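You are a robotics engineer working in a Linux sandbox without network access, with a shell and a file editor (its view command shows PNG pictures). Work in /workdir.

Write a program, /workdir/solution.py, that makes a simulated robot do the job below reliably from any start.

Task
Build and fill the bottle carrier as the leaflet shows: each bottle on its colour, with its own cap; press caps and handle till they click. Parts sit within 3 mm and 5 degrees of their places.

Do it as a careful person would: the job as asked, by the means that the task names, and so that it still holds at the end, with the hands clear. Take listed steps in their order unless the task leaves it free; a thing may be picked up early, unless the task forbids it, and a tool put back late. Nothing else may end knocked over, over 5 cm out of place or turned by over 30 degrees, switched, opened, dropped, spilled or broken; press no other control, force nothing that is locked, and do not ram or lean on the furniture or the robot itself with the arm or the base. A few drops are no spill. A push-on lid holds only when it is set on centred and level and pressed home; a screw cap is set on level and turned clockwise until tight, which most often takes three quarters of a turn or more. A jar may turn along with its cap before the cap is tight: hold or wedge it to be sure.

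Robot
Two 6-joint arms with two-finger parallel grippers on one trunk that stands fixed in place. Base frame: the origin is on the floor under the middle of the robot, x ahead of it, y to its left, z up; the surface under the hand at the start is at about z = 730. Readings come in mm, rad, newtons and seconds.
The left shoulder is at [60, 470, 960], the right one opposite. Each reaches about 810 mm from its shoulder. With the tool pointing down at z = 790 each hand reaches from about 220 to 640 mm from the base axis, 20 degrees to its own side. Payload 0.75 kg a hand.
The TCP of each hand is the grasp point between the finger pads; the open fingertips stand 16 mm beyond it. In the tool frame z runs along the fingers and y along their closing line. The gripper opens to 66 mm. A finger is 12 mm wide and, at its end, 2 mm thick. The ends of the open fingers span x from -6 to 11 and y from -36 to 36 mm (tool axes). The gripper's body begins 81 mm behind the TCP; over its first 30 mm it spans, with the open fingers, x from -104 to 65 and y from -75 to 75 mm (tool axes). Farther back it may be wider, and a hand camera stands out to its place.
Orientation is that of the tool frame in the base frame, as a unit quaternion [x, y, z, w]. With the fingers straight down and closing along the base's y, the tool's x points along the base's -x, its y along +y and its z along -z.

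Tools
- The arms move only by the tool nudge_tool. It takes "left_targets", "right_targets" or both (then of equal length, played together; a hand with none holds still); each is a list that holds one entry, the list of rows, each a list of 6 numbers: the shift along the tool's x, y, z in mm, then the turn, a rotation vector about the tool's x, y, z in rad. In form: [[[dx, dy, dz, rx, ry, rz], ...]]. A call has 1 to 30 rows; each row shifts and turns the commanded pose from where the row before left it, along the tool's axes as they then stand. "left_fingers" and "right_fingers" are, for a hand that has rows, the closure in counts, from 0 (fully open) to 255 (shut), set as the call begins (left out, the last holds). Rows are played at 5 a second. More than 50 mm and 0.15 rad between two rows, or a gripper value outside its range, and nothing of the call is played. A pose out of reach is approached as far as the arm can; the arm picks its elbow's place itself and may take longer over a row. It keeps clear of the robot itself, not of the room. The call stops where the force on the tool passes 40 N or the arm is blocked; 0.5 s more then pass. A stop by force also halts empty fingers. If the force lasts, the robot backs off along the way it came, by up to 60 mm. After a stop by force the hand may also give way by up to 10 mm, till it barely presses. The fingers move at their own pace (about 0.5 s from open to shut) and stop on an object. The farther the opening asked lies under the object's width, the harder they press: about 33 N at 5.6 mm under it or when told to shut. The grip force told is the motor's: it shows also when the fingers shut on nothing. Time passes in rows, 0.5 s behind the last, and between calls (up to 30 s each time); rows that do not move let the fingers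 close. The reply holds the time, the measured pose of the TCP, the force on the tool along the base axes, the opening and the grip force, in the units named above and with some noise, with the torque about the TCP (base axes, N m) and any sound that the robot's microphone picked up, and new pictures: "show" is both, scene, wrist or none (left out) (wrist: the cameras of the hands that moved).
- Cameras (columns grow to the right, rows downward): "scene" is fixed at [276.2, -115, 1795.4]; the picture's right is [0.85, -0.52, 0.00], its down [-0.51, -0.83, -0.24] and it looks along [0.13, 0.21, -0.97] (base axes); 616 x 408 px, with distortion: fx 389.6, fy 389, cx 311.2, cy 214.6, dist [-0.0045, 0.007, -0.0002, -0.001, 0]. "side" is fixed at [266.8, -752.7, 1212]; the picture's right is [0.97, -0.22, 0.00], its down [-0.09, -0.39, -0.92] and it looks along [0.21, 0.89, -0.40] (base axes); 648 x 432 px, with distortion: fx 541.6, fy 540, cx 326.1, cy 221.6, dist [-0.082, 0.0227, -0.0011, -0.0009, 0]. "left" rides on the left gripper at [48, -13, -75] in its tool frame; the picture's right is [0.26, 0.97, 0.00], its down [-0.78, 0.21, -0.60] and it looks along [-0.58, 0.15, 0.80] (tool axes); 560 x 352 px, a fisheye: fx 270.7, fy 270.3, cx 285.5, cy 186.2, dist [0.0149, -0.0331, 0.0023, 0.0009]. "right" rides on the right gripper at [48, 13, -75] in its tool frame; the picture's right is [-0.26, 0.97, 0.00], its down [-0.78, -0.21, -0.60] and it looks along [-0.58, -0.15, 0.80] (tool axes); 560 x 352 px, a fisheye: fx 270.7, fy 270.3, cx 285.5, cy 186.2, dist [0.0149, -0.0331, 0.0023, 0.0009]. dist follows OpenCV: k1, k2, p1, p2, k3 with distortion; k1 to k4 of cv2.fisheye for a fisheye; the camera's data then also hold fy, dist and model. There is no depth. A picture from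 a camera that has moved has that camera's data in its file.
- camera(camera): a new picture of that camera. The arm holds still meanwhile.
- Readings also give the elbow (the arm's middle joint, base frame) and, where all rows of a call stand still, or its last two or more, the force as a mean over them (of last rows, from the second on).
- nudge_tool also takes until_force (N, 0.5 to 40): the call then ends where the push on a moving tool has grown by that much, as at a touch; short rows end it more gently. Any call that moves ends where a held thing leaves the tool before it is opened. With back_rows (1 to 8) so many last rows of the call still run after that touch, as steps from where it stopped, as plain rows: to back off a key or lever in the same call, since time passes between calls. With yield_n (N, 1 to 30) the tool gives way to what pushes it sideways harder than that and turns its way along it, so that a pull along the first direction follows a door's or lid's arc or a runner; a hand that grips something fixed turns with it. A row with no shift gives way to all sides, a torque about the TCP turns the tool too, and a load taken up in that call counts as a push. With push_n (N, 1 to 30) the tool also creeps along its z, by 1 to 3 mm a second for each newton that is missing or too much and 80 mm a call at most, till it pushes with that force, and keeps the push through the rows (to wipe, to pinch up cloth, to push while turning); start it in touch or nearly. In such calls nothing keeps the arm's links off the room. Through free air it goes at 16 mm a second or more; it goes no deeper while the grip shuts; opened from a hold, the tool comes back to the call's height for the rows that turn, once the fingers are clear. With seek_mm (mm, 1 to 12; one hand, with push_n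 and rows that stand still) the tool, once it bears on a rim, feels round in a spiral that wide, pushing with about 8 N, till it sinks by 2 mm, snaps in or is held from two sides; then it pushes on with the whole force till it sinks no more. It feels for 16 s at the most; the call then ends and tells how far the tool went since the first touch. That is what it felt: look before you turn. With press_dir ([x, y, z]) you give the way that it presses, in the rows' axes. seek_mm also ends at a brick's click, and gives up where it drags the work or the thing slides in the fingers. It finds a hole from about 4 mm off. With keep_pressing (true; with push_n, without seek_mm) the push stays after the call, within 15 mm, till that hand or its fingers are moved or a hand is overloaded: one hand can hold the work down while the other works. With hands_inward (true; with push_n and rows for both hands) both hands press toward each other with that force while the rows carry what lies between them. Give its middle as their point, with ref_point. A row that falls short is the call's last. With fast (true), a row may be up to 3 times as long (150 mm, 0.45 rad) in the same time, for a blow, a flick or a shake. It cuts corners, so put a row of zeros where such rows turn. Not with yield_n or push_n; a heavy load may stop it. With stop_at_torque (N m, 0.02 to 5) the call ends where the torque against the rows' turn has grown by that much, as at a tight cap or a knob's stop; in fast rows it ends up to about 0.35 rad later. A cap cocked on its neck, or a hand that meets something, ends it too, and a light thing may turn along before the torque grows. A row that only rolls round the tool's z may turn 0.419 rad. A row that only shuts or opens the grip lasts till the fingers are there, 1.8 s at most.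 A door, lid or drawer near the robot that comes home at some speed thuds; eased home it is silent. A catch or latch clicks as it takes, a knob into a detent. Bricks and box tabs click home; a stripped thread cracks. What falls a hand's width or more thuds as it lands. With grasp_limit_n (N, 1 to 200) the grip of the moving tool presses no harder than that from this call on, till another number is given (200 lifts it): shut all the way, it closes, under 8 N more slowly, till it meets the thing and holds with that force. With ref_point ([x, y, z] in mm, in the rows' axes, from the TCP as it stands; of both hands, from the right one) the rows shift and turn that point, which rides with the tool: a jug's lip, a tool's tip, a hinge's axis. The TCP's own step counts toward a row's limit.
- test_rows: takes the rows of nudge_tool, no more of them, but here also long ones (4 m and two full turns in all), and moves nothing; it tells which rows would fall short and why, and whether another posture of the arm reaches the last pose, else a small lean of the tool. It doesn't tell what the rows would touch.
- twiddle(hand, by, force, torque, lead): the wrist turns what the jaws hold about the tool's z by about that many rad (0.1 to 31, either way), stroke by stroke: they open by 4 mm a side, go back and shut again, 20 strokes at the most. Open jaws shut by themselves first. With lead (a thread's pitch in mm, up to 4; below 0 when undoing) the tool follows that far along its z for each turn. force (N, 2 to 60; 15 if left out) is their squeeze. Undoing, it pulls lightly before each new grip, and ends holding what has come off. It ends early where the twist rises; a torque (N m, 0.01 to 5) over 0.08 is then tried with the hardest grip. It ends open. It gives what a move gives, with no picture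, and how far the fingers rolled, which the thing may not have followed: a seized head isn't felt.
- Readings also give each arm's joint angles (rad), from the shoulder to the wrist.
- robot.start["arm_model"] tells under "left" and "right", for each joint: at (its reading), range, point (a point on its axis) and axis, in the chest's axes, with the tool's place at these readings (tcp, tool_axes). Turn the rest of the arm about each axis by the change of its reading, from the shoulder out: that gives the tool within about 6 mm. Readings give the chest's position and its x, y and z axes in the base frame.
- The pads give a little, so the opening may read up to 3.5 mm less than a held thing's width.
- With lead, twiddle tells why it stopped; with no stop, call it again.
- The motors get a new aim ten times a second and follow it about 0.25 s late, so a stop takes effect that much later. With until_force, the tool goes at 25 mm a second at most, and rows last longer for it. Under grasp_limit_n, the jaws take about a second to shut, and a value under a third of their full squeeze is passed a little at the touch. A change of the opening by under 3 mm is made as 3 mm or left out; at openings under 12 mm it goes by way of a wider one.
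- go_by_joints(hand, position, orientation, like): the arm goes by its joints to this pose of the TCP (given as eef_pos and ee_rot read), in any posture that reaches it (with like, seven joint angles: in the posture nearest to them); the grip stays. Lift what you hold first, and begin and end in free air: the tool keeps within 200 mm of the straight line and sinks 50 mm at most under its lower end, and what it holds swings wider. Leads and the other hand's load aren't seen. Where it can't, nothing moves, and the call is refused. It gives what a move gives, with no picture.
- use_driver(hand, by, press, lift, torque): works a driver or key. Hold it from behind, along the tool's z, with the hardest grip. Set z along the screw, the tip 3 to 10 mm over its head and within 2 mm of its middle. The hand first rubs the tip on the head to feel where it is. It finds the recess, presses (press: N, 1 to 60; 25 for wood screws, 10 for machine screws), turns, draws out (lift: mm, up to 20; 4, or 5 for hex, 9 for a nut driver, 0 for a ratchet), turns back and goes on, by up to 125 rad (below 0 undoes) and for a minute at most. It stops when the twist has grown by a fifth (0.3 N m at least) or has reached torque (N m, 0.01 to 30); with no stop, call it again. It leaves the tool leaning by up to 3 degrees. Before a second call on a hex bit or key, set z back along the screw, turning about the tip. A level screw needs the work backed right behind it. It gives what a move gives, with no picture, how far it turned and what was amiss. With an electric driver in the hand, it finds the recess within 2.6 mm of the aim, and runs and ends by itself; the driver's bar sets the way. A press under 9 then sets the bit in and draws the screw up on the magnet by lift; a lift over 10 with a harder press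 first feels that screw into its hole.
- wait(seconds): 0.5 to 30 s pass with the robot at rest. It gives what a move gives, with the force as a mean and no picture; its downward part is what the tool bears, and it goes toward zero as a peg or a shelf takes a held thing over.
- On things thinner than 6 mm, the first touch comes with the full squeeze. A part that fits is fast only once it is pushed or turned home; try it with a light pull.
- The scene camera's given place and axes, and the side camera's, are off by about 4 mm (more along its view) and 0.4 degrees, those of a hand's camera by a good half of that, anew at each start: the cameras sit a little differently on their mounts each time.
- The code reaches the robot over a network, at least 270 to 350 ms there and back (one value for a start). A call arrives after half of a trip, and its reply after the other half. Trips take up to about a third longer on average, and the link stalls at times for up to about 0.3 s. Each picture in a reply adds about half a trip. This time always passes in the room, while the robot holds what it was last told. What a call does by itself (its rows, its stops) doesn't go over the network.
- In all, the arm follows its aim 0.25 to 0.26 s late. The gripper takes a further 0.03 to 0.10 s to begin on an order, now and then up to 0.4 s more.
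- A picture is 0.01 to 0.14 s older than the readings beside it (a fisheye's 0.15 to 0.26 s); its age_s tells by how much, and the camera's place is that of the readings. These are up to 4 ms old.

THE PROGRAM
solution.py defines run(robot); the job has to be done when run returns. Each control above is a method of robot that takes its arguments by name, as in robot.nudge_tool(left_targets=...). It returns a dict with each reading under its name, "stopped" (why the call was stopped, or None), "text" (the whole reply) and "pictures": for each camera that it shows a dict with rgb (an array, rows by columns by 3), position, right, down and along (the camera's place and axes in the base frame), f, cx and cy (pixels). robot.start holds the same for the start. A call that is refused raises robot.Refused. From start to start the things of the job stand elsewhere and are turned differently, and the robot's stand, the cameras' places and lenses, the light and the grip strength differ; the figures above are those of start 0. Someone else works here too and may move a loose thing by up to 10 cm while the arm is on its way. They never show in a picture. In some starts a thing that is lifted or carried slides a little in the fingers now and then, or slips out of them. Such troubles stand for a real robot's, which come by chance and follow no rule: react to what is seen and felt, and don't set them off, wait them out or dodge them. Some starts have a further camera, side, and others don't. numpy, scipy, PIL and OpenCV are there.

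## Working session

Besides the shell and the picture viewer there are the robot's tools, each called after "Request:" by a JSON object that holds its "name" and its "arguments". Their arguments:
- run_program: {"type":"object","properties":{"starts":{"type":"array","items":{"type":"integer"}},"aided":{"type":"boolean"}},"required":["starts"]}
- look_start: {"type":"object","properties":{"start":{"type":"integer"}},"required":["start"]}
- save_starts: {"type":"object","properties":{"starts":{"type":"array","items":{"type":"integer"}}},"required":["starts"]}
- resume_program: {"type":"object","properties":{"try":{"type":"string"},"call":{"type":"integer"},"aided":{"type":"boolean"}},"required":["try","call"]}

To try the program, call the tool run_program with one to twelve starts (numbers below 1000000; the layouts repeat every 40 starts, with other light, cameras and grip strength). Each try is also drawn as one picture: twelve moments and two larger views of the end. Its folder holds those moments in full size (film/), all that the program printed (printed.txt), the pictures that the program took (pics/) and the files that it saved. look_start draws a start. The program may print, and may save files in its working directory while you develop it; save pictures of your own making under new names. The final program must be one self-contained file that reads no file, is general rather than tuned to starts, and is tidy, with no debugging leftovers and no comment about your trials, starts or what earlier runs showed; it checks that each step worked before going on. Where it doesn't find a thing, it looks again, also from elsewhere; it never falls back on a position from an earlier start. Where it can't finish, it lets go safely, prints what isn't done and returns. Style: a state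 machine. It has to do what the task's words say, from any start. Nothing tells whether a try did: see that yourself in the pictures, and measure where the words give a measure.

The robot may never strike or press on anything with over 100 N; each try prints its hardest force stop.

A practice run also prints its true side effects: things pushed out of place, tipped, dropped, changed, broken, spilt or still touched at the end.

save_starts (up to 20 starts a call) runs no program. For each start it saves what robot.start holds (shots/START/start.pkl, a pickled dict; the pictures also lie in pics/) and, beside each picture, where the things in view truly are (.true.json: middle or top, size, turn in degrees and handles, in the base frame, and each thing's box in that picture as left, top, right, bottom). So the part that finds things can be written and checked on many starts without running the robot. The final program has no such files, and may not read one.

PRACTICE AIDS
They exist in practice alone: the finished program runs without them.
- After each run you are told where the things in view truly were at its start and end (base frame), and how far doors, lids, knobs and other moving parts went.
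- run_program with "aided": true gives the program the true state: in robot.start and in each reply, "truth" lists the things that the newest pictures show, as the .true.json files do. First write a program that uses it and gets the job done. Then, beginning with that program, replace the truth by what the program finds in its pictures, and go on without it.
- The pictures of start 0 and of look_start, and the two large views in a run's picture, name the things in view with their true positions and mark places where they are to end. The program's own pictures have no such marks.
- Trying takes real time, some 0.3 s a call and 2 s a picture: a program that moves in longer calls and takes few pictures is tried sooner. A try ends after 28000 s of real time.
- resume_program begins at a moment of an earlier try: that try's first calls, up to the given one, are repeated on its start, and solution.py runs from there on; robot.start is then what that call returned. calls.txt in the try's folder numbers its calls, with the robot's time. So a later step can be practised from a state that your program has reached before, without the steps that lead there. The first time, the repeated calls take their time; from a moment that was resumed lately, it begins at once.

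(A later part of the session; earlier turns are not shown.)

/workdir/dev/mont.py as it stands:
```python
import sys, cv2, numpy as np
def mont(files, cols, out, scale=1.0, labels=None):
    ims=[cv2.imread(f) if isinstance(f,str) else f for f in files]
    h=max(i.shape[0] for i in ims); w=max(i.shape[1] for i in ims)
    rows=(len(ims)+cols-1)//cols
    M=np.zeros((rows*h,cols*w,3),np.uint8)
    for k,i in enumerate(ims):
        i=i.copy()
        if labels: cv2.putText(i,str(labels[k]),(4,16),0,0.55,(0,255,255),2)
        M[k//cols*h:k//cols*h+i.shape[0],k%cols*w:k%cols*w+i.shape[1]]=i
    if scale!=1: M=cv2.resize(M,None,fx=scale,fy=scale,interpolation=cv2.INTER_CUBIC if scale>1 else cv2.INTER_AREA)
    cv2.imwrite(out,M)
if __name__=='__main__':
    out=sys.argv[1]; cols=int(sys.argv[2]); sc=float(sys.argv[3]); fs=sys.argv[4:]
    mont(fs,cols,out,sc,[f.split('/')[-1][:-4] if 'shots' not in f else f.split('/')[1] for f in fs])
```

```bash
cd /workdir; cat src/f_job.py; cat dev/build.sh dev/wrap.py
```

```text
# ---------------------------------------------------------------------------------------------------- the job

WORK_PLACE = np.array([296.0, 15.0])
STIR = spread(2.0, 0.0, 0.0, 1.0)


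def grid(x, y, step, heights, yaws=(0,)):
    """Upright poses all over a patch of the table."""
    cells = np.array(list(product(np.arange(*x, step), np.arange(*y, step), heights)))
    poses = np.repeat([turn("z", yaw) for yaw in yaws], len(cells), 0)
    poses[:, :3, 3] = np.tile(cells, (len(yaws), 1))
    return poses


class Job:
    """The state machine. Each state is a method that returns the name of the next."""

    def __init__(self, robot):
        self.robot = robot
        self.belief = belief = Belief()
        self.left, self.right = self.arms = [Arm(robot, belief, name) for name in ("left", "right")]
        self.scene = Body(belief, "scene", local=camera_pose(robot.start["pictures"]["scene"]),
                          doubt=spread(4, 8, 0.4, 0.4))
        self.room = Body(belief, "room", room_shape(), local=np.eye(4))
        self.carrier = carrier = Body(belief, "carrier", carrier_shape())
        self.kit = Body(belief, "blue tray", kit_shape())
        self.tray = Body(belief, "white tray", tray_shape((-128, 128), (-116.5, 116.5)))
        end_on = [fingertips((x, 0, 38), 180, tilt) for x, tilt in ((62, 48), (66, 52), (68, 58), (10, 0), (10, 15))]
        off_middle = [fingertips((22, 0, 38), yaw, tilt) for tilt in (0, 10, 20, 30) for yaw in (180, 0)]
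        on_top = [fingertips((0, 0, 44), yaw, tilt) for tilt in (0, 10, 20, 30) for yaw in (180, 0)]
        self.boards = [Board(belief, "long divider", board_shape(186, 5, 60, (-32, 32), (53, 31)), self.right,
                             carrier, shift(z=FLOOR), WALL_TOP, end_on)]
        self.boards += [Board(belief, "short divider", board_shape(126, 5, 60, (0,), (5, 29)), self.right, carrier,
                              shift(x, 0, FLOOR) @ turn("z", 90), WALL_TOP, off_middle) for x in (-32, 32)]
        self.boards += [Plate(belief, "name plate", board_shape(50, 4, 58), self.right, carrier,
                              shift(0, -74.5, 9.5), 37.0, on_top)]
        self.bottles = [Bottle(belief, colour, self.left, carrier) for colour in COLOURS]
        self.caps = [Cap(belief, colour, self.left, bottle) for colour, bottle in zip(COLOURS, self.bottles)]
        self.handle = Handle(belief, self.right, carrier)
        self.steps = [self.boards[:1], self.boards[1:3], self.boards[3:], self.bottles, self.caps, [self.handle]]
        self.parts = [part for step in self.steps for part in step]
        self.part = None
        self.draws = 0
        self.state = "wake"

    def run(self):
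        while self.state:
            self.step()

    def step(self):
        try:
            self.state = getattr(self, self.state)()
        except Setback as setback:
            print(f"{self.state}: {setback}")
            self.state = "stop"

    # ------------------------------------------------------------------------------------------ moving

    def other(self, arm):
        return self.right if arm is self.left else self.left

    def room_for(self, arm, poses, width=None, skip=()):
        """The clearance of the hand and what it carries at each of the poses."""
        movers = [(arm.hand.shape if width is None else gripper_shape(width), np.eye(4))]
        if arm.load and arm.load not in skip:
            movers.append((arm.load.shape, arm.load.local))
        return self.belief.clearance(movers, poses, (arm.hand, arm.load, *skip))

    def travel(self, arm, goal):
        """Takes the hand to the goal, over whatever is in between."""
        start = arm.pose()
        wanted = min(18, *self.room_for(arm, [start, goal]) - 2)
        routes = [[goal]] + [[arm.raised(start, height), arm.raised(goal, height), goal]
                             for height in max(start[2, 3], goal[2, 3]) + np.arange(0, 260, 20)]
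        for route in routes:
            crossing = arm.between(*(route[:2] if route[1:] else (start, goal)), 20)
            needed = 18 if gap(start, goal)[0] > 70 else wanted
            if self.room_for(arm, crossing).min() >= needed:
                return arm.move(*route)
        raise Setback(f"the {arm.name} arm has no free way")

    def facing(self, arm, target, yaw, elevation, distance):
        """The pose in which the hand's camera looks at the target, past the tips of the fingers."""
        tool = pointing((0, 0, 0), yaw, 71 - elevation)
        sight = apply(turn("z", yaw) @ turn("y", elevation), (distance, 0, 0))
        return shift(*(target - sight - apply(tool, arm.camera.local[:3, 3]))) @ tool

    def park(self, arm):
        self.travel(arm, pointing((300, 330 * arm.side, 1000), -30 * arm.side))

    def watch(self, arm, target, yaw, elevation, distance):
        """Points the hand's camera at the target, from as near to this side as the arm has room."""
        for extra, swing in product((0, 40, 80), (0, -15, 15, -30, 30, -50, 50)):
            pose = self.facing(arm, target, yaw + swing, elevation, distance + extra)
            if arm.strain(pose) < 2 and self.room_for(arm, [pose])[0] > 30:
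                if gap(arm.pose(), pose)[0] > 25 or gap(arm.pose(), pose)[1] > 8:
                    self.travel(arm, pose)
                return True
        return False

    # ------------------------------------------------------------------------------------------ seeing

    def look(self, *arms):
        """Takes pictures, and fits the trays and the carrier in them to keep the arms calibrated."""
        views = [arm.view() for arm in arms]
        for body in (self.carrier, self.kit, self.tray):
            if body.known:
                self.track(body, views, STIR / 8)
        return views

    def track(self, body, views, doubt, about=(0, 0, 0)):
        """Fits the body near its believed pose, allowing it more and more of a move. None if it is out of view."""
        saved = self.belief.save()
        for scale, least in ((1, 0.62), (4, 0.62), (12, 0.62), (1, 0.45)):
            body.loosen(scale * doubt, about)
            quality = self.belief.observe(body, views, least)
            if quality is not None and quality >= least:
                return True
            self.belief.restore(saved)
            if quality is None:
                return None
        return False

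    def floor_at(self, point):
        """The height of the tray's floor or the table under a point."""
        for tray in (self.kit, self.tray):
            if tray.known and tray.shape.distance(apply(inv(tray.pose()), [(*point[:2], TABLE + 3)]))[0] < 0:
                return TABLE + TRAY_FLOOR
        return TABLE

    def search(self, body, view, poses, least=0.6):
        """Looks for the body all over a picture."""
        before, best = self.belief.save(), (least, None)
        body.local = None
        cleared = self.belief.save()
        for pose in self.belief.candidates(body, view, poses, 3):
            round_part = isinstance(body, Round)
            if round_part:
                if self.carrier.known and self.carrier.shape.distance(apply(inv(self.carrier.pose()) @ pose,
                                                                           [(0, 0, 2)]))[0] < 10:
                    continue
                pose = upright(pose, self.floor_at(pose[:3, 3]))
            doubt = spread(60, 0.3 if self.tray.known or not round_part else 3, 0.05, 0 if round_part else 20)
            self.belief.discover(body, view, pose, doubt)
            quality = self.belief.observe(body, [view], least) or 0
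            if quality > best[0]:
                best = quality, self.belief.save()
            self.belief.restore(cleared)
        self.belief.restore(best[1] or before)
        return best[1] is not None

    def take_stock(self, view):
        """Refines what is known with this picture and looks in it for what is not."""
        for body in (self.carrier, self.kit, *self.boards, self.tray, *self.bottles, *self.caps):
            if body.known:
                self.belief.observe(body, [view], 0.6)
        if not self.carrier.known:
            self.search(self.carrier, view, grid((260, 720), (-220, 300), 10, [TABLE], range(0, 360, 10)))
        if not self.kit.known and self.search(self.kit, view, grid((380, 720), (-460, -40), 10, [TABLE],
                                                                   range(-130, -45, 5))):
            places = (0, 0), (-45, -55), (-45, -110), (78, -85), (0, 54.5)
            for part, place in zip((*self.boards, self.handle), places):
                doubt = spread(1, 0.3, 1, 0.7) + ([0, 0, 0, 0.03, -0.01, 0] if part is self.handle else np.zeros(6))
                part.reset(self.kit, shift(*place, TRAY_FLOOR), doubt)
            for part in (*self.boards, self.handle):
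                self.belief.observe(part, [view], 0.6)
        for bottle in self.bottles:
            if not bottle.known:
                self.search(bottle, view, grid((220, 740), (60, 640), 6, [TABLE + 4]))
        if not self.tray.known and all(bottle.known for bottle in self.bottles):
            places = np.array([bottle.pose()[:3, 3] for bottle in self.bottles])
            self.tray.reset(None, shift(places[:, 0].max() - 93, np.median(places[:, 1]), TABLE), spread(9, 0, 0, 3))
            if (self.belief.observe(self.tray, [view], 0.5) or 0) < 0.5:
                self.tray.local = None
        for cap in self.caps:
            if not cap.known and cap.home.known:
                self.search(cap, view, grid((200, 720), (0, 640), 4, [TABLE + 3]))

    # ------------------------------------------------------------------------------------------ states

    def wake(self):
        """Learns where each camera sits on its hand, from the fingers in its picture."""
        for arm in self.arms:
            arm.anchor()
            arm.move(arm.raised(arm.pose(), 1000))
            self.park(arm)
            arm.fingers(Arm.OPEN)
            self.belief.observe(arm.hand, [arm.view()])
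        return "survey"

    def survey(self):
        """Finds the carrier, both trays and all parts."""
        things = (self.carrier, self.kit, self.tray, *self.parts)
        stations = [(self.left, (510, 60), -25, 68, 350), (self.left, (560, 350), 0, 62, 350),
                    (self.left, (380, 330), 0, 88, 400), (self.right, (520, -230), 20, 65, 330),
                    (self.right, (500, 20), 60, 50, 330), (self.left, (400, 180), -50, 80, 350),
                    (self.left, (420, 480), 20, 80, 350), (self.left, (600, 330), -30, 55, 280),
                    (self.left, (280, 330), -60, 80, 350), (self.left, (600, 60), -45, 55, 330)]
        for number, (arm, target, yaw, elevation, distance) in enumerate(stations):
            if number == 3:
                self.park(self.left)
            if number == 5:
                if all(thing.known for thing in things):
                    break
                self.park(self.right)
            if self.watch(arm, np.array([*target, TABLE + 20]), yaw, elevation, distance):
                self.take_stock(arm.view())
        missing = [thing.name for thing in things if not thing.known]
        if not self.carrier.known:
            raise Setback("not found: " + ", ".join(missing))
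        return "draw"

    def plan_drag(self):
        """Poses along which the carrier slides, clear of the other things, to where both arms reach it."""
        cells = np.stack(np.meshgrid(np.arange(100, 900, 4.0), np.arange(-400, 500, 4.0)), -1)
        points = np.c_[cells.reshape(-1, 2), np.full(cells.size // 2, TABLE + 10)]
        taken = np.zeros(len(points), bool)
        for body in self.belief.solids((self.carrier, self.left.hand, self.right.hand)):
            taken |= body.shape.distance(apply(inv(body.pose()), points)) < 3
        free = (~taken).reshape(cells.shape[:2]).astype(np.uint8)
        room = 4 * (cv2.distanceTransform(free, cv2.DIST_L2, 5) - cv2.distanceTransform(1 - free, cv2.DIST_L2, 5))
        outline = np.array([complex(x, y) for x, y, _ in field((-102, 102), (-72, 72), 0, (9, 7))]
                           + [120, -120, -28 - 81j, 28 - 81j])
        pose = self.carrier.pose()
        start = np.array([*pose[:2, 3], heading(pose[:3, 0])])
        blend = np.array([np.interp(np.linspace(0, 3, 37), range(4), corner) for corner in np.eye(4)]).T
        best = np.inf, None
        for goal_yaw in start[2] + wrap(np.array([-90, 90]) - start[2]):
            mean = np.linspace(start, [*WORK_PLACE, goal_yaw], 4)
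            width = np.array([(0, 0, 0), (50, 50, 30), (50, 50, 30), (12, 25, 2)], float)
            for _ in range(14):
                draws = mean + width * self.belief.random.standard_normal((400, 4, 3))
                paths = blend @ draws
                feet = paths[..., :1] + 1j * paths[..., 1:2] + np.exp(1j * np.radians(paths[..., 2:])) * outline
                gaps = sample(room, (np.stack([feet.real, feet.imag], -1).reshape(400, -1, 2) - cells[0, 0]) / 4)
                crowding = np.maximum(0, 24 - gaps.reshape(feet.shape).min(2)) ** 2
                cost = (norm(np.diff(draws, axis=1) * [1, 1, 1.5], axis=2).sum(1) + 4 * crowding.mean(1)
                        + crowding.max(1) + 2 * crowding[:, -1]
                        + (((draws[:, -1] - [*WORK_PLACE, goal_yaw]) / [1.5, 2.5, 0.3]) ** 2).sum(1))
                elite = draws[np.argsort(cost)[:25]]
                mean, width = elite.mean(0), 0.7 * elite.std(0) + 0.4 * width
                if cost.min() < best[0]:
                    best = cost.min(), paths[cost.argmin()]
        return [shift(x, y, TABLE) @ turn("z", yaw) for x, y, yaw in best[1]]

    def draw(self):
        """Draws the carrier in by one of its walls, in as many goes as the arms need."""
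        carrier, path = self.carrier, self.plan_drag()
        distance, angle = gap(carrier.pose(), path[-1])
        if distance < 22 and angle < 8:
            return "calibrate"
        self.draws += 1
        if self.draws > 6:
            raise Setback("the carrier cannot be drawn in")
        spots = [(x, y * (WALL_Y + WALL / 2), 0) for x in (-64, 64) for y in (-1, 1)]
        spots += [(x * (WALL_X + WALL / 2), y, 90) for x in (-1, 1) for y in (-36, 36)]
        options = []
        for arm, (x, y, yaw), flip, tilt in product(self.arms, spots, (0, 180), (0, 15, 28, 40, 50)):
            hold = fingertips((x, y, WALL_TOP - 20), yaw + flip, tilt)
            if np.isfinite(arm.strain(path[0] @ hold) + arm.strain(shift(z=50) @ path[0] @ hold)):
                strains, rolls = [], [arm.joints(path[0] @ hold)[5]]
                for pose in path:
                    rolls.append(arm.joints(pose @ hold)[5])
                    if not np.isfinite(strain := arm.strain(pose @ hold)) or abs(rolls[-1] - rolls[-2]) > 1:
                        break
                    strains.append(strain)
                options.append((len(strains) - tilt / 25 - max(strains), len(strains), arm, hold))
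< truncated lines 270-280 >
...rrier is within reach")
        self.park(self.other(arm))
        arm.fingers(40)
        if not self.close_in(arm, carrier, hold, STIR):
            self.back_off(arm, 60)
            self.find_carrier()
            return "draw"
        if gap(carrier.pose(), path[0])[0] > 12:
            self.back_off(arm, 60)
            return "draw"
        arm.fingers(0)
        if arm.width > WALL - 4:
            carrier.attach(arm.hand)
            for stretch in np.array_split(np.arange(1, count), -(-count // 13)):
                arm.move(*[shift(z=1) @ path[i] @ inv(carrier.local) for i in stretch], step=20, free=False)
            carrier.attach(None)
        carrier.reset(None, upright(carrier.pose(), TABLE), spread(5, 0.1, 0.05, 3))
        arm.fingers(30)
        self.back_off(arm, 70)
        arm.fingers(Arm.OPEN)
        self.find_carrier(arm)
        return "draw"

    def find_carrier(self, first=None):
        for arm in [first] * bool(first) + self.arms:
            target = self.carrier.pose()[:3, 3]
            if self.room_for(self.other(arm), [self.other(arm).pose()]) is not None and arm is not first:
                self.park(self.other(arm))
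            if self.watch(arm, target, heading(target - arm.linkage.shoulder), 62, 260):
                view = arm.view()
                if self.track(self.carrier, [view], STIR) or self.search(
                        self.carrier, view, grid((220, 720), (-220, 300), 10, [TABLE], range(0, 360, 10))):
                    return
        raise Setback("the carrier is not to be found")

    def calibrate(self):
        """Lets each arm see the carrier in several postures, which settles the offsets of its joints."""
        for arm in self.arms:
            self.park(self.other(arm))
            arm.fingers(Arm.OPEN)
            target = self.carrier.pose()[:3, 3] + [0, 0, 20]
            ahead = heading(target - arm.linkage.shoulder)
            for swing, elevation, distance in ((0, 60, 200), (60, 65, 210), (-60, 65, 210)):
                if self.watch(arm, target, ahead + swing, elevation, distance):
                    self.belief.observe(arm.hand, self.look(arm))
        return "choose"

    def close_in(self, arm, body, hold, doubt):
        """Brings the open fingers round the body, looking on the way. False if it is not where it was."""
        for distance in (75, 28, 0):
            grasp = body.pose() @ hold
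            retreat = unit(np.array([0, 0, 1.0]) - grasp[:3, 2])
            if distance == 75:
                self.travel(arm, arm.raised(shift(*(distance * retreat)) @ grasp, 0))
            elif distance:
                arm.move(shift(*(distance * retreat)) @ grasp)
            else:
                arm.settle(grasp, 1.0)
            if not self.track(body, self.look(arm), doubt) or gap(body.pose() @ hold, grasp)[0] > 15:
                return False
        if gap(arm.pose(), body.pose() @ hold)[0] > 1.5:
            arm.settle(body.pose() @ hold, 1.0)
        return True

    def back_off(self, arm, height):
        arm.move(arm.raised(arm.pose(), arm.pose()[2, 3] + height))

    def plan_grasp(self, part):
        """The hold and the turn at the seat that leave the hand most room. Returns that room."""
        arm, skip = part.arm, (part, self.other(part.arm).hand)

        def best(poses):
            strains = np.array([max(arm.strain(pose), arm.strain(shift(z=part.lift) @ pose)) for pose in poses])
            rooms = np.full(len(poses), -np.inf)
            within = np.flatnonzero(np.isfinite(strains))
            if len(within):
                rooms[within] = self.room_for(arm, [poses[i] for i in within], part.opening, skip)
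            choice = np.argmax(np.minimum(rooms, 7) - 3 * np.minimum(strains, 9))
            return rooms[choice], turn("z", part.turns[choice])

        found = -np.inf
        for hold in part.holds:
            room, spin = best([part.pose() @ turn("z", angle) @ hold for angle in part.turns])
            if room > found:
                there, respin = best([part.home.pose() @ part.seat @ turn("z", angle) @ hold for angle in part.turns])
                if min(room, there) > found:
                    found, part.hold, part.goal = min(room, there), spin @ hold, part.seat @ respin @ inv(spin)
            if found > 2.5:
                break
        return found

    def choose(self):
        """Picks the next part, in the order of the leaflet."""
        waiting = next((step for step in ([part for part in step if not part.done] for step in self.steps) if step), [])
        if not waiting:
            return "stop"
        shoulder = waiting[0].arm.linkage.shoulder
        if isinstance(waiting[0], Bottle):
            waiting.sort(key=lambda part: -norm(part.pose()[:3, 3] - shoulder))
        rooms = {}
        for part in waiting:
            rooms[part] = self.plan_grasp(part)
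            if rooms[part] > 2.5:
                break
        self.part = max(rooms, key=rooms.get)
        if rooms[self.part] < 0:
            raise Setback(f"no room to take the {self.part.name}")
        return "grasp"

    def take_post(self, part):
        """Sends the other arm to watch the part's seat from the side."""
        watcher = self.other(part.arm)
        watcher.fingers(Arm.OPEN) if watcher.width < 60 else None
        middle = self.carrier.pose()[:3, 3]
        if isinstance(part, Round):
            self.watch(watcher, middle + [0, 0, 110], 75, 25, 280)
        elif isinstance(part, Plate):
            self.watch(watcher, part.place()[:3, 3] + [0, 0, 40], -50 if part.place()[0, 3] < middle[0] else -130,
                       35, 210)
        else:
            self.watch(watcher, middle + [0, 0, 90 if part is self.handle else 60], -50, 35,
                       340 if part is self.handle else 270)

    def grasp(self):
        part, arm = self.part, self.part.arm
        part.attempts += 1
        if part.attempts > 5:
            raise Setback(f"the {part.name} does not go in")
        if norm((arm.pose() - self.other(arm).pose())[:2, 3]) < 330:
            self.park(arm)
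        self.take_post(part)
        arm.fingers(part.opening)
        if not self.close_in(arm, part, part.hold, STIR * ([1, 1, 1, 1, 1, 0] if isinstance(part, Round) else 1)):
            raise Setback(f"the {part.name} has moved")
        arm.fingers(0, part.grip_force)
        if not part.width - 5 < arm.width < part.width + 3:
            raise Setback(f"the fingers missed the {part.name}")
        part.attach(arm.hand)
        part.loosen(part.shake / 2, part.hold[:3, 3])
        arm.load = part
        arm.move(shift(z=part.lift) @ arm.pose(), step=20)
        return "carry"

    def tool_at(self, part, pose):
        """The pose of the hand that has the part at this pose relative to its seat."""
        return part.place() @ pose @ inv(part.local)

    def carry(self):
        """Takes the part to just over its seat, finding with both cameras how it sits in the fingers."""
        part, arm = self.part, self.part.arm
        for number, pose in enumerate(part.looks()):
            if number == 0:
                self.travel(arm, self.tool_at(part, pose))
            else:
                arm.settle(self.tool_at(part, pose), 1.0, part.local[:3, 3])
            views = self.look(*self.arms)
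            if part.home is not self.carrier:
                self.track(part.home, views, STIR * [0.3, 0.3, 0, 0, 0, 0])
            if not self.track(part, views, part.shake / (3 if number else 1), apply(inv(part.local), (2.5, 0, 15))):
                raise Setback(f"the {part.name} is not seen in the fingers")
        arm.settle(self.tool_at(part, pose), 0.6, part.local[:3, 3])
        return "insert"

    def insert(self):
        """Lowers the part in short steps, till it is down or bears on something."""
        part, arm = self.part, self.part.arm
        for pose in part.way_in():
            aim = self.tool_at(part, pose)
            arm.move(aim, step=8, free=False)
            if arm.pose()[2, 3] - aim[2, 3] > 2:
                break
        self.carrier.loosen(STIR)
        return "release"

    def release(self):
        part, arm = self.part, self.part.arm
        arm.fingers(min(part.opening, part.width + 12))
        part.attach(part.home)
        arm.load = None
        self.back_off(arm, 60)
        views = self.look(*self.arms)
        self.track(part, views, part.shake)
        return "press" if part.clicks else "check"

    def press(self):
        """Presses on the middle of the part, harder and harder till it clicks."""
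        part, arm = self.part, self.part.arm
        arm.fingers(40 if part is self.handle else 16)
        top = apply(part.pose(), (0, 0, part.top))
        yaws = heading(part.pose()[:3, 1]) + np.array([0, 180]) if part is self.handle else range(-180, 180, 15)
        options = [fingertips(top, yaw, tilt) for tilt in (0, 6, 12, 18) for yaw in yaws]
        aim = min(options, key=lambda pose: arm.strain(pose) + (180 - slant(pose)) / 10 + gap(pose, arm.pose())[1] / 200)
        self.travel(arm, shift(z=25) @ aim)
        arm.settle(shift(z=4) @ aim)
        clicks = arm.clicks
        for force in range(0, 34, 4):
            arm.move(shift(z=-1) @ aim, step=4, free=False, force=(0, 0, -force))
            aim[2, 3] = min(aim[2, 3], arm.pose()[2, 3])
            if arm.clicks > clicks:
                part.clicked = True
                break
        arm.move(shift(z=3) @ arm.pose(), step=4, free=False)
        self.back_off(arm, 55)
        self.track(part, self.look(*self.arms), part.shake)
        return "check"

    def check(self):
        part = self.part
        part.done = True
        print(part.name, part.seated(), part.clicked, unscrew(part.error()) * [1, 1, 1, 57, 57, 57])
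        return "choose"

    def stop(self):
        for arm in self.arms:
            arm.fingers(Arm.OPEN) if not arm.load else None
        return None


def run(robot):
    Job(robot).run()
#!/bin/bash
# usage: dev/build.sh ["python options line"]
cd /workdir; cat src/*.py > solution.py; python - "$1" <<'PY'
import sys
open('solution.py','a').write(open('dev/wrap.py').read().replace('#OPTIONS',sys.argv[1] if len(sys.argv)>1 else ''))
PY
python -c "import ast;ast.parse(open('/workdir/solution.py').read())"


# ======== practice wrapper (not part of the final program)
import pickle, sys, os, time, io, traceback
np.set_printoptions(suppress=True,precision=1,linewidth=200)
RESUME=None; UNTIL=None
#OPTIONS
class Proxy:
    def __init__(s,robot):
        s.r=robot; s.start=robot.start; s.Refused=robot.Refused; s.log=[('start',{},robot.start)]; s.n=0; s.t=0
    def __getattr__(s,name):
        def f(**k):
            s.n+=1
            try: r=getattr(s.r,name)(**k)
            except s.Refused as e: print('   REFUSED',name,e); s.log.append((name,k,e)); raise
            s.log.append((name,k,r)); s.t=r.get('time_s',s.t); s.last=r
            x=[l for l in r['text'].split('\n') if l and not l.startswith(('left_','right_','chest','time_s','left j','right j','stops so far'))] if name!='camera' else ''
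            if x: print('   TXT',s.n,x)
            return r
        return f
def _d(M): return np.r_[M[:3,3],heading(M[:3,0]),slant(M)]
def _e(M): return unscrew(M)*[1,1,1,57.3,57.3,57.3]
PX=None; VIEWS=[]
_obs=Belief.observe
def _observe(self,body,views,least=0.45):
    b=body.pose().copy(); q=_obs(self,body,views,least)
    if q is not None: print(f'      obs {body.name} {[v.tag for v in views]} q={q:.2f}{"" if q>=least else " REJ"}',_e(inv(b)@body.pose()) if q>=least else '')
    return q
Belief.observe=_observe
def _flush():
    os.makedirs('ov',exist_ok=True)
    while VIEWS:
        v=VIEWS.pop(); im=cv2.resize(np.clip(v.image,0,255).astype(np.uint8)[...,::-1],None,fx=1.5,fy=1.5,interpolation=cv2.INTER_CUBIC)
        for b in v.camera.belief.solids():
            if b.name=='room': continue
            s=Sighting(v,b)
            if len(s.points):
                for u in (s.pixels(s.points)+.5)*1.5-.5: cv2.circle(im,tuple(np.round(u*16).astype(int)),11,(255,255,0),-1,cv2.LINE_AA,4)
        cv2.imwrite(f'ov/{v.tag}.jpg',im,[1,88])
_vi=View.__init__
def _vinit(self,p,c):
    _vi(self,p,c); self.tag=f'{PX.n:04d}{c.name[0]}'
    if OVERLAY: VIEWS.append(self)
View.__init__=_vinit
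OVERLAY=globals().get('OVERLAY',True)
_pl=Arm.play
def _play(self,rows,**o):
    _flush(); _pl(self,rows,**o)
    if o: print(f'   {PX.n} {self.name[0]} fingers',o.get(self.name+'_fingers'),'w',self.width,'F',PX.last[self.name+'_gripper_force'])
Arm.play=_play
_mv=Arm.move
def _move(self,*poses,**k):
    _flush(); _mv(self,*poses,**k); P=self.pose(); T=poses[-1]
    print(f'   {PX.n} {self.name[0]} t{PX.t:.0f} to',T[:3,3],'err',apply(P,(0,0,17))-apply(T,(0,0,17)),f'{gap(P,T)[1]:.1f}d F',np.array(PX.last[self.name+'_force']),k.get('force',''),'' if k.get('free',True) else 'c')
Arm.move=_move
class _P(pickle.Pickler):
    def persistent_id(s,o):
        if isinstance(o,Proxy): return 'robot'
        if isinstance(o,type) and o.__name__ in globals() and globals()[o.__name__] is o: return 'class:'+o.__name__
class _U(pickle.Unpickler):
    def persistent_load(s,i): return PX if i=='robot' else globals()[i[6:]]
def _load(path):
    old,n=_U(open(path,'rb')).load(); job=Job(PX); PX.n=n
    m={id(a):b for a,b in zip(old.belief.bodies,job.belief.bodies)}; m.update({id(a):b for a,b in zip(old.arms,job.arms)})
    tr=lambda v: m.get(id(v),v)
    job.belief.cov=old.belief.cov; job.belief.random=old.belief.random
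    for a,b in [*zip(old.belief.bodies,job.belief.bodies),*zip(old.arms,job.arms),(old,job)]:
        for k,v in vars(a).items():
            if k in('belief','robot','seat','holds','rim') or (k=='shape' and 'hand' not in a.name) or (a is old and isinstance(v,list) and k not in('log',)) : continue
            setattr(b,k,tr(v))
    return job
def run(robot):
    global PX
    real=sys.stdout; sys.stdout=open('out.txt','w',buffering=1); PX=Proxy(robot); t0=time.time(); job=None
    try:
        if RESUME:
            PX.start=pickle.load(open(os.path.dirname(RESUME)+'/start.pkl','rb')); job=_load(RESUME)
        else: job=Job(PX)
        os.makedirs('ck',exist_ok=True); pickle.dump(PX.start,open('ck/start.pkl','wb'))
        while job.state:
            _flush(); name=job.part.name if job.part else ''
            print(f'== {PX.n} {job.state} {name} t={PX.t:.0f} real={time.time()-t0:.0f} cpu={time.process_time():.0f}')
            if UNTIL and eval(UNTIL): break
            _P(open(f'ck/{PX.n:04d}_{job.state}.pkl','wb')).dump((job,PX.n))
            job.step()
        _flush()
    except Exception: traceback.print_exc(file=sys.stdout); traceback.print_exc(file=real)
    finally:
        pickle.dump(PX.log,open('log.pkl','wb'))
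        if job:
            for b in job.belief.solids(): print('END',b.name,_d(b.pose()))
            for a in job.arms: print('END',a.name,np.degrees(a.linkage.local),np.degrees(a.lags).round(2).tolist())
        sys.stdout=real
```

```bash
cd /workdir; sed -n 266,284p src/f_job.py; cat dev/fake.py dev/lib.py; ls runs runs/007*
```

```text
                    if not np.isfinite(strain := arm.strain(pose @ hold)) or abs(rolls[-1] - rolls[-2]) > 1:
                        break
                    strains.append(strain)
                options.append((len(strains) - tilt / 25 - max(strains), len(strains), arm, hold))
        best = 0, 0, None, None
        for merit, count, arm, hold in sorted(options, key=lambda option: -option[0]):
            if merit > best[0]:
                poses = [pose @ hold for pose in path[:count]]
                tight = np.flatnonzero(self.room_for(arm, poses, 40, (carrier, self.other(arm).hand)) < 12)
                free = tight[0] if len(tight) else count
                if merit - count + free > best[0]:
                    best = merit - count + free, free, arm, hold
        _, count, arm, hold = best
        if count < 3:
            raise Setback("no wall of the carrier is within reach")
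        self.park(self.other(arm))
        arm.fingers(40)
        if not self.close_in(arm, carrier, hold, STIR):
            self.back_off(arm, 60)
"""Offline smoke test: kinematic robot with perfect truth, no pictures."""
from lib import *
import time
from geo import truth
def make(s):
    st=pickle.load(open(f'/workdir/shots/{s}/start.pkl','rb'))
    class Rb:
        start=st; Refused=KeyError
    job=Job(Rb); t=truth(s); g=lambda n:[x for x in t if n in x['name']]
    c=g('base')[0]; job.carrier.local=shift(*c['centre'][:2],730)@turn('z',c['yaw'])@shift(0,4.5)
    L=g('long')[0]; job.kit.local=shift(*L['centre'][:2],730)@turn('z',L['yaw'])
    for p,xy in zip((*job.boards,job.handle),((0,0),(-45,-55),(-45,-110),(78,-85),(0,54.5))): p.parent=job.kit; p.local=shift(*xy,6)
    for b,cp,col in zip(job.bottles,job.caps,COLOURS):
        b.local=shift(*g(col+' juice bottle')[0]['centre'][:2],736); x=g(col+' juice cap')
        cp.local=shift(*x[0]['centre'][:2],x[0]['centre'][2]-8) if x else shift(300,400,730)
    d=job.bottles[1].local[:3,3]-job.bottles[3].local[:3,3]; job.tray.local=job.bottles[5].local@turn('z',heading(d)-90)@shift(-93,0,-6)
    for a in job.arms:
        def move(*poses,a=a,**k):
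            for p in a.path(poses):
                if not np.isfinite(a.strain(p)): job.warn.append((job.state,job.part and job.part.name,a.name,np.degrees(a.joints(p)).round().tolist())); break
            a.linkage.angles=a.joints(poses[-1])
        def fingers(w,force=0,a=a):
            a.width=w if w else (job.part.width if job.part else WALL); a.hand.shape=gripper_shape(a.width)
        a.move=move; a.fingers=fingers; a.anchor=lambda:None; a.view=lambda:None
    job.belief.observe=lambda *a,**k:1.; job.take_stock=lambda v:None; job.warn=[]
    return job
if __name__=='__main__':
  for s in eval(sys.argv[1]):
    job=make(s); t=time.time(); out=[]; so=sys.stdout
    while job.state:
        st=job.state
        if st=='check': job.part.done=True; job.part.local=job.part.goal.copy(); job.state='choose'; continue
        job.step()
        if st=='draw': out.append(str(desc(job.carrier.pose())[[0,1,3]].round()))
        if st=='choose' and job.state=='grasp': out.append(f"{job.part.name[:2]}{180-slant(job.part.hold):.0f}/{job.plan_grasp(job.part):.0f}")
    print(s,f'{time.time()-t:.0f}s',' '.join(out),job.warn[:3])
import glob, pickle, json, sys, os
sys.path.insert(0,'/workdir/dev')
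exec(compile(''.join(open(f).read() for f in sorted(glob.glob('/workdir/src/*.py'))),'/workdir/dev/_all.py','exec'))
open('/workdir/dev/_all.py','w').write(''.join(open(f).read() for f in sorted(glob.glob('/workdir/src/*.py'))))
from mont import mont
np.set_printoptions(suppress=True,precision=2,linewidth=200)
def draw(view,bodies,sc=2,crop=None):
    im=cv2.resize(np.clip(view.image,0,255).astype(np.uint8)[...,::-1],None,fx=sc,fy=sc,interpolation=cv2.INTER_CUBIC)
    for b in bodies:
        if not(b.known and b.shape): continue
        s=Sighting(view,b)
        if len(s.points):
            for u in (s.pixels(s.points)+.5)*sc-.5: cv2.circle(im,tuple(np.round(u*16).astype(int)),13,(255,255,0),-1,cv2.LINE_AA,4)
    if crop: im=im[int(crop[1]*sc):int(crop[3]*sc),int(crop[0]*sc):int(crop[2]*sc)]
    return im
def desc(M): return np.r_[M[:3,3],heading(M[:3,0]),slant(M)].round(1)
runs:
003_start0
004_start0
005_start0
005_start3
005_start4
006_start0
007_start0

runs/007_start0:
calls.txt
film
film.png
log.pkl
out.txt
pics
printed.txt
solution.py
```

```bash
cd /workdir; dev/build.sh
```

```text
(no output)
```

Request:
{"name": "run_program", "arguments": {"starts": [0]}}

```text
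start 0: the program ran to its end; ended at 131 s after 78 calls; force stops 0; side effects: none; picture: runs/008_start0/film.png
truly, at the start (base frame, mm): plywood carrier base middle [528.0, 112.0, 755.0], turned -91.0 degrees; long divider middle [578.0, -170.0, 766.0], turned -88.0 degrees; short divider middle [522.0, -127.0, 766.0], turned -88.0 degrees; short divider middle [467.0, -128.0, 766.0], turned -88.0 degrees; picnic name plate middle [496.0, -250.0, 765.0], turned -88.0 degrees; red juice bottle middle [575.0, 375.0, 789.0], turned -90.0 degrees; orange juice bottle middle [652.0, 451.0, 789.0], turned -90.0 degrees; yellow juice bottle middle [575.0, 299.0, 789.0], turned -90.0 degrees; green juice bottle middle [652.0, 299.0, 789.0], turned -90.0 degrees; blue juice bottle middle [575.0, 451.0, 789.0], turned -90.0 degrees; purple juice bottle middle [652.0, 375.0, 789.0], turned -90.0 degrees; red juice cap middle [513.0, 287.0, 744.0], turned -90.0 degrees; orange juice cap middle [319.0, 287.0, 738.0], turned -78.0 degrees; yellow juice cap middle [513.0, 427.0, 744.0], turned -90.0 degrees; green juice cap middle [465.0, 463.0, 744.0], turned -90.0 degrees; blue juice cap middle [507.0, 345.0, 744.0], turned -23.0 degrees
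truly, at the end (base frame, mm): plywood carrier base middle [307.0, 23.0, 755.0], turned -88.0 degrees; long divider middle [610.0, -170.0, 748.0], turned -88.0 degrees; short divider middle [522.0, -127.0, 766.0], turned -88.0 degrees; short divider middle [467.0, -128.0, 766.0], turned -88.0 degrees; picnic name plate middle [496.0, -251.0, 765.0], turned -88.0 degrees; red juice bottle middle [575.0, 375.0, 789.0], turned -90.0 degrees; orange juice bottle middle [652.0, 451.0, 789.0], turned -90.0 degrees; yellow juice bottle middle [575.0, 299.0, 789.0], turned -90.0 degrees; green juice bottle middle [652.0, 299.0, 789.0], turned -90.0 degrees; blue juice bottle middle [575.0, 451.0, 789.0], turned -90.0 degrees; purple juice bottle middle [652.0, 375.0, 789.0], turned -90.0 degrees; red juice cap middle [513.0, 287.0, 744.0], turned -90.0 degrees; orange juice cap middle [319.0, 287.0, 738.0], turned -78.0 degrees; yellow juice cap middle [513.0, 427.0, 744.0], turned -90.0 degrees; green juice cap middle [465.0, 463.0, 744.0], turned -90.0 degrees; blue juice cap middle [507.0, 345.0, 744.0], turned -23.0 degrees
```

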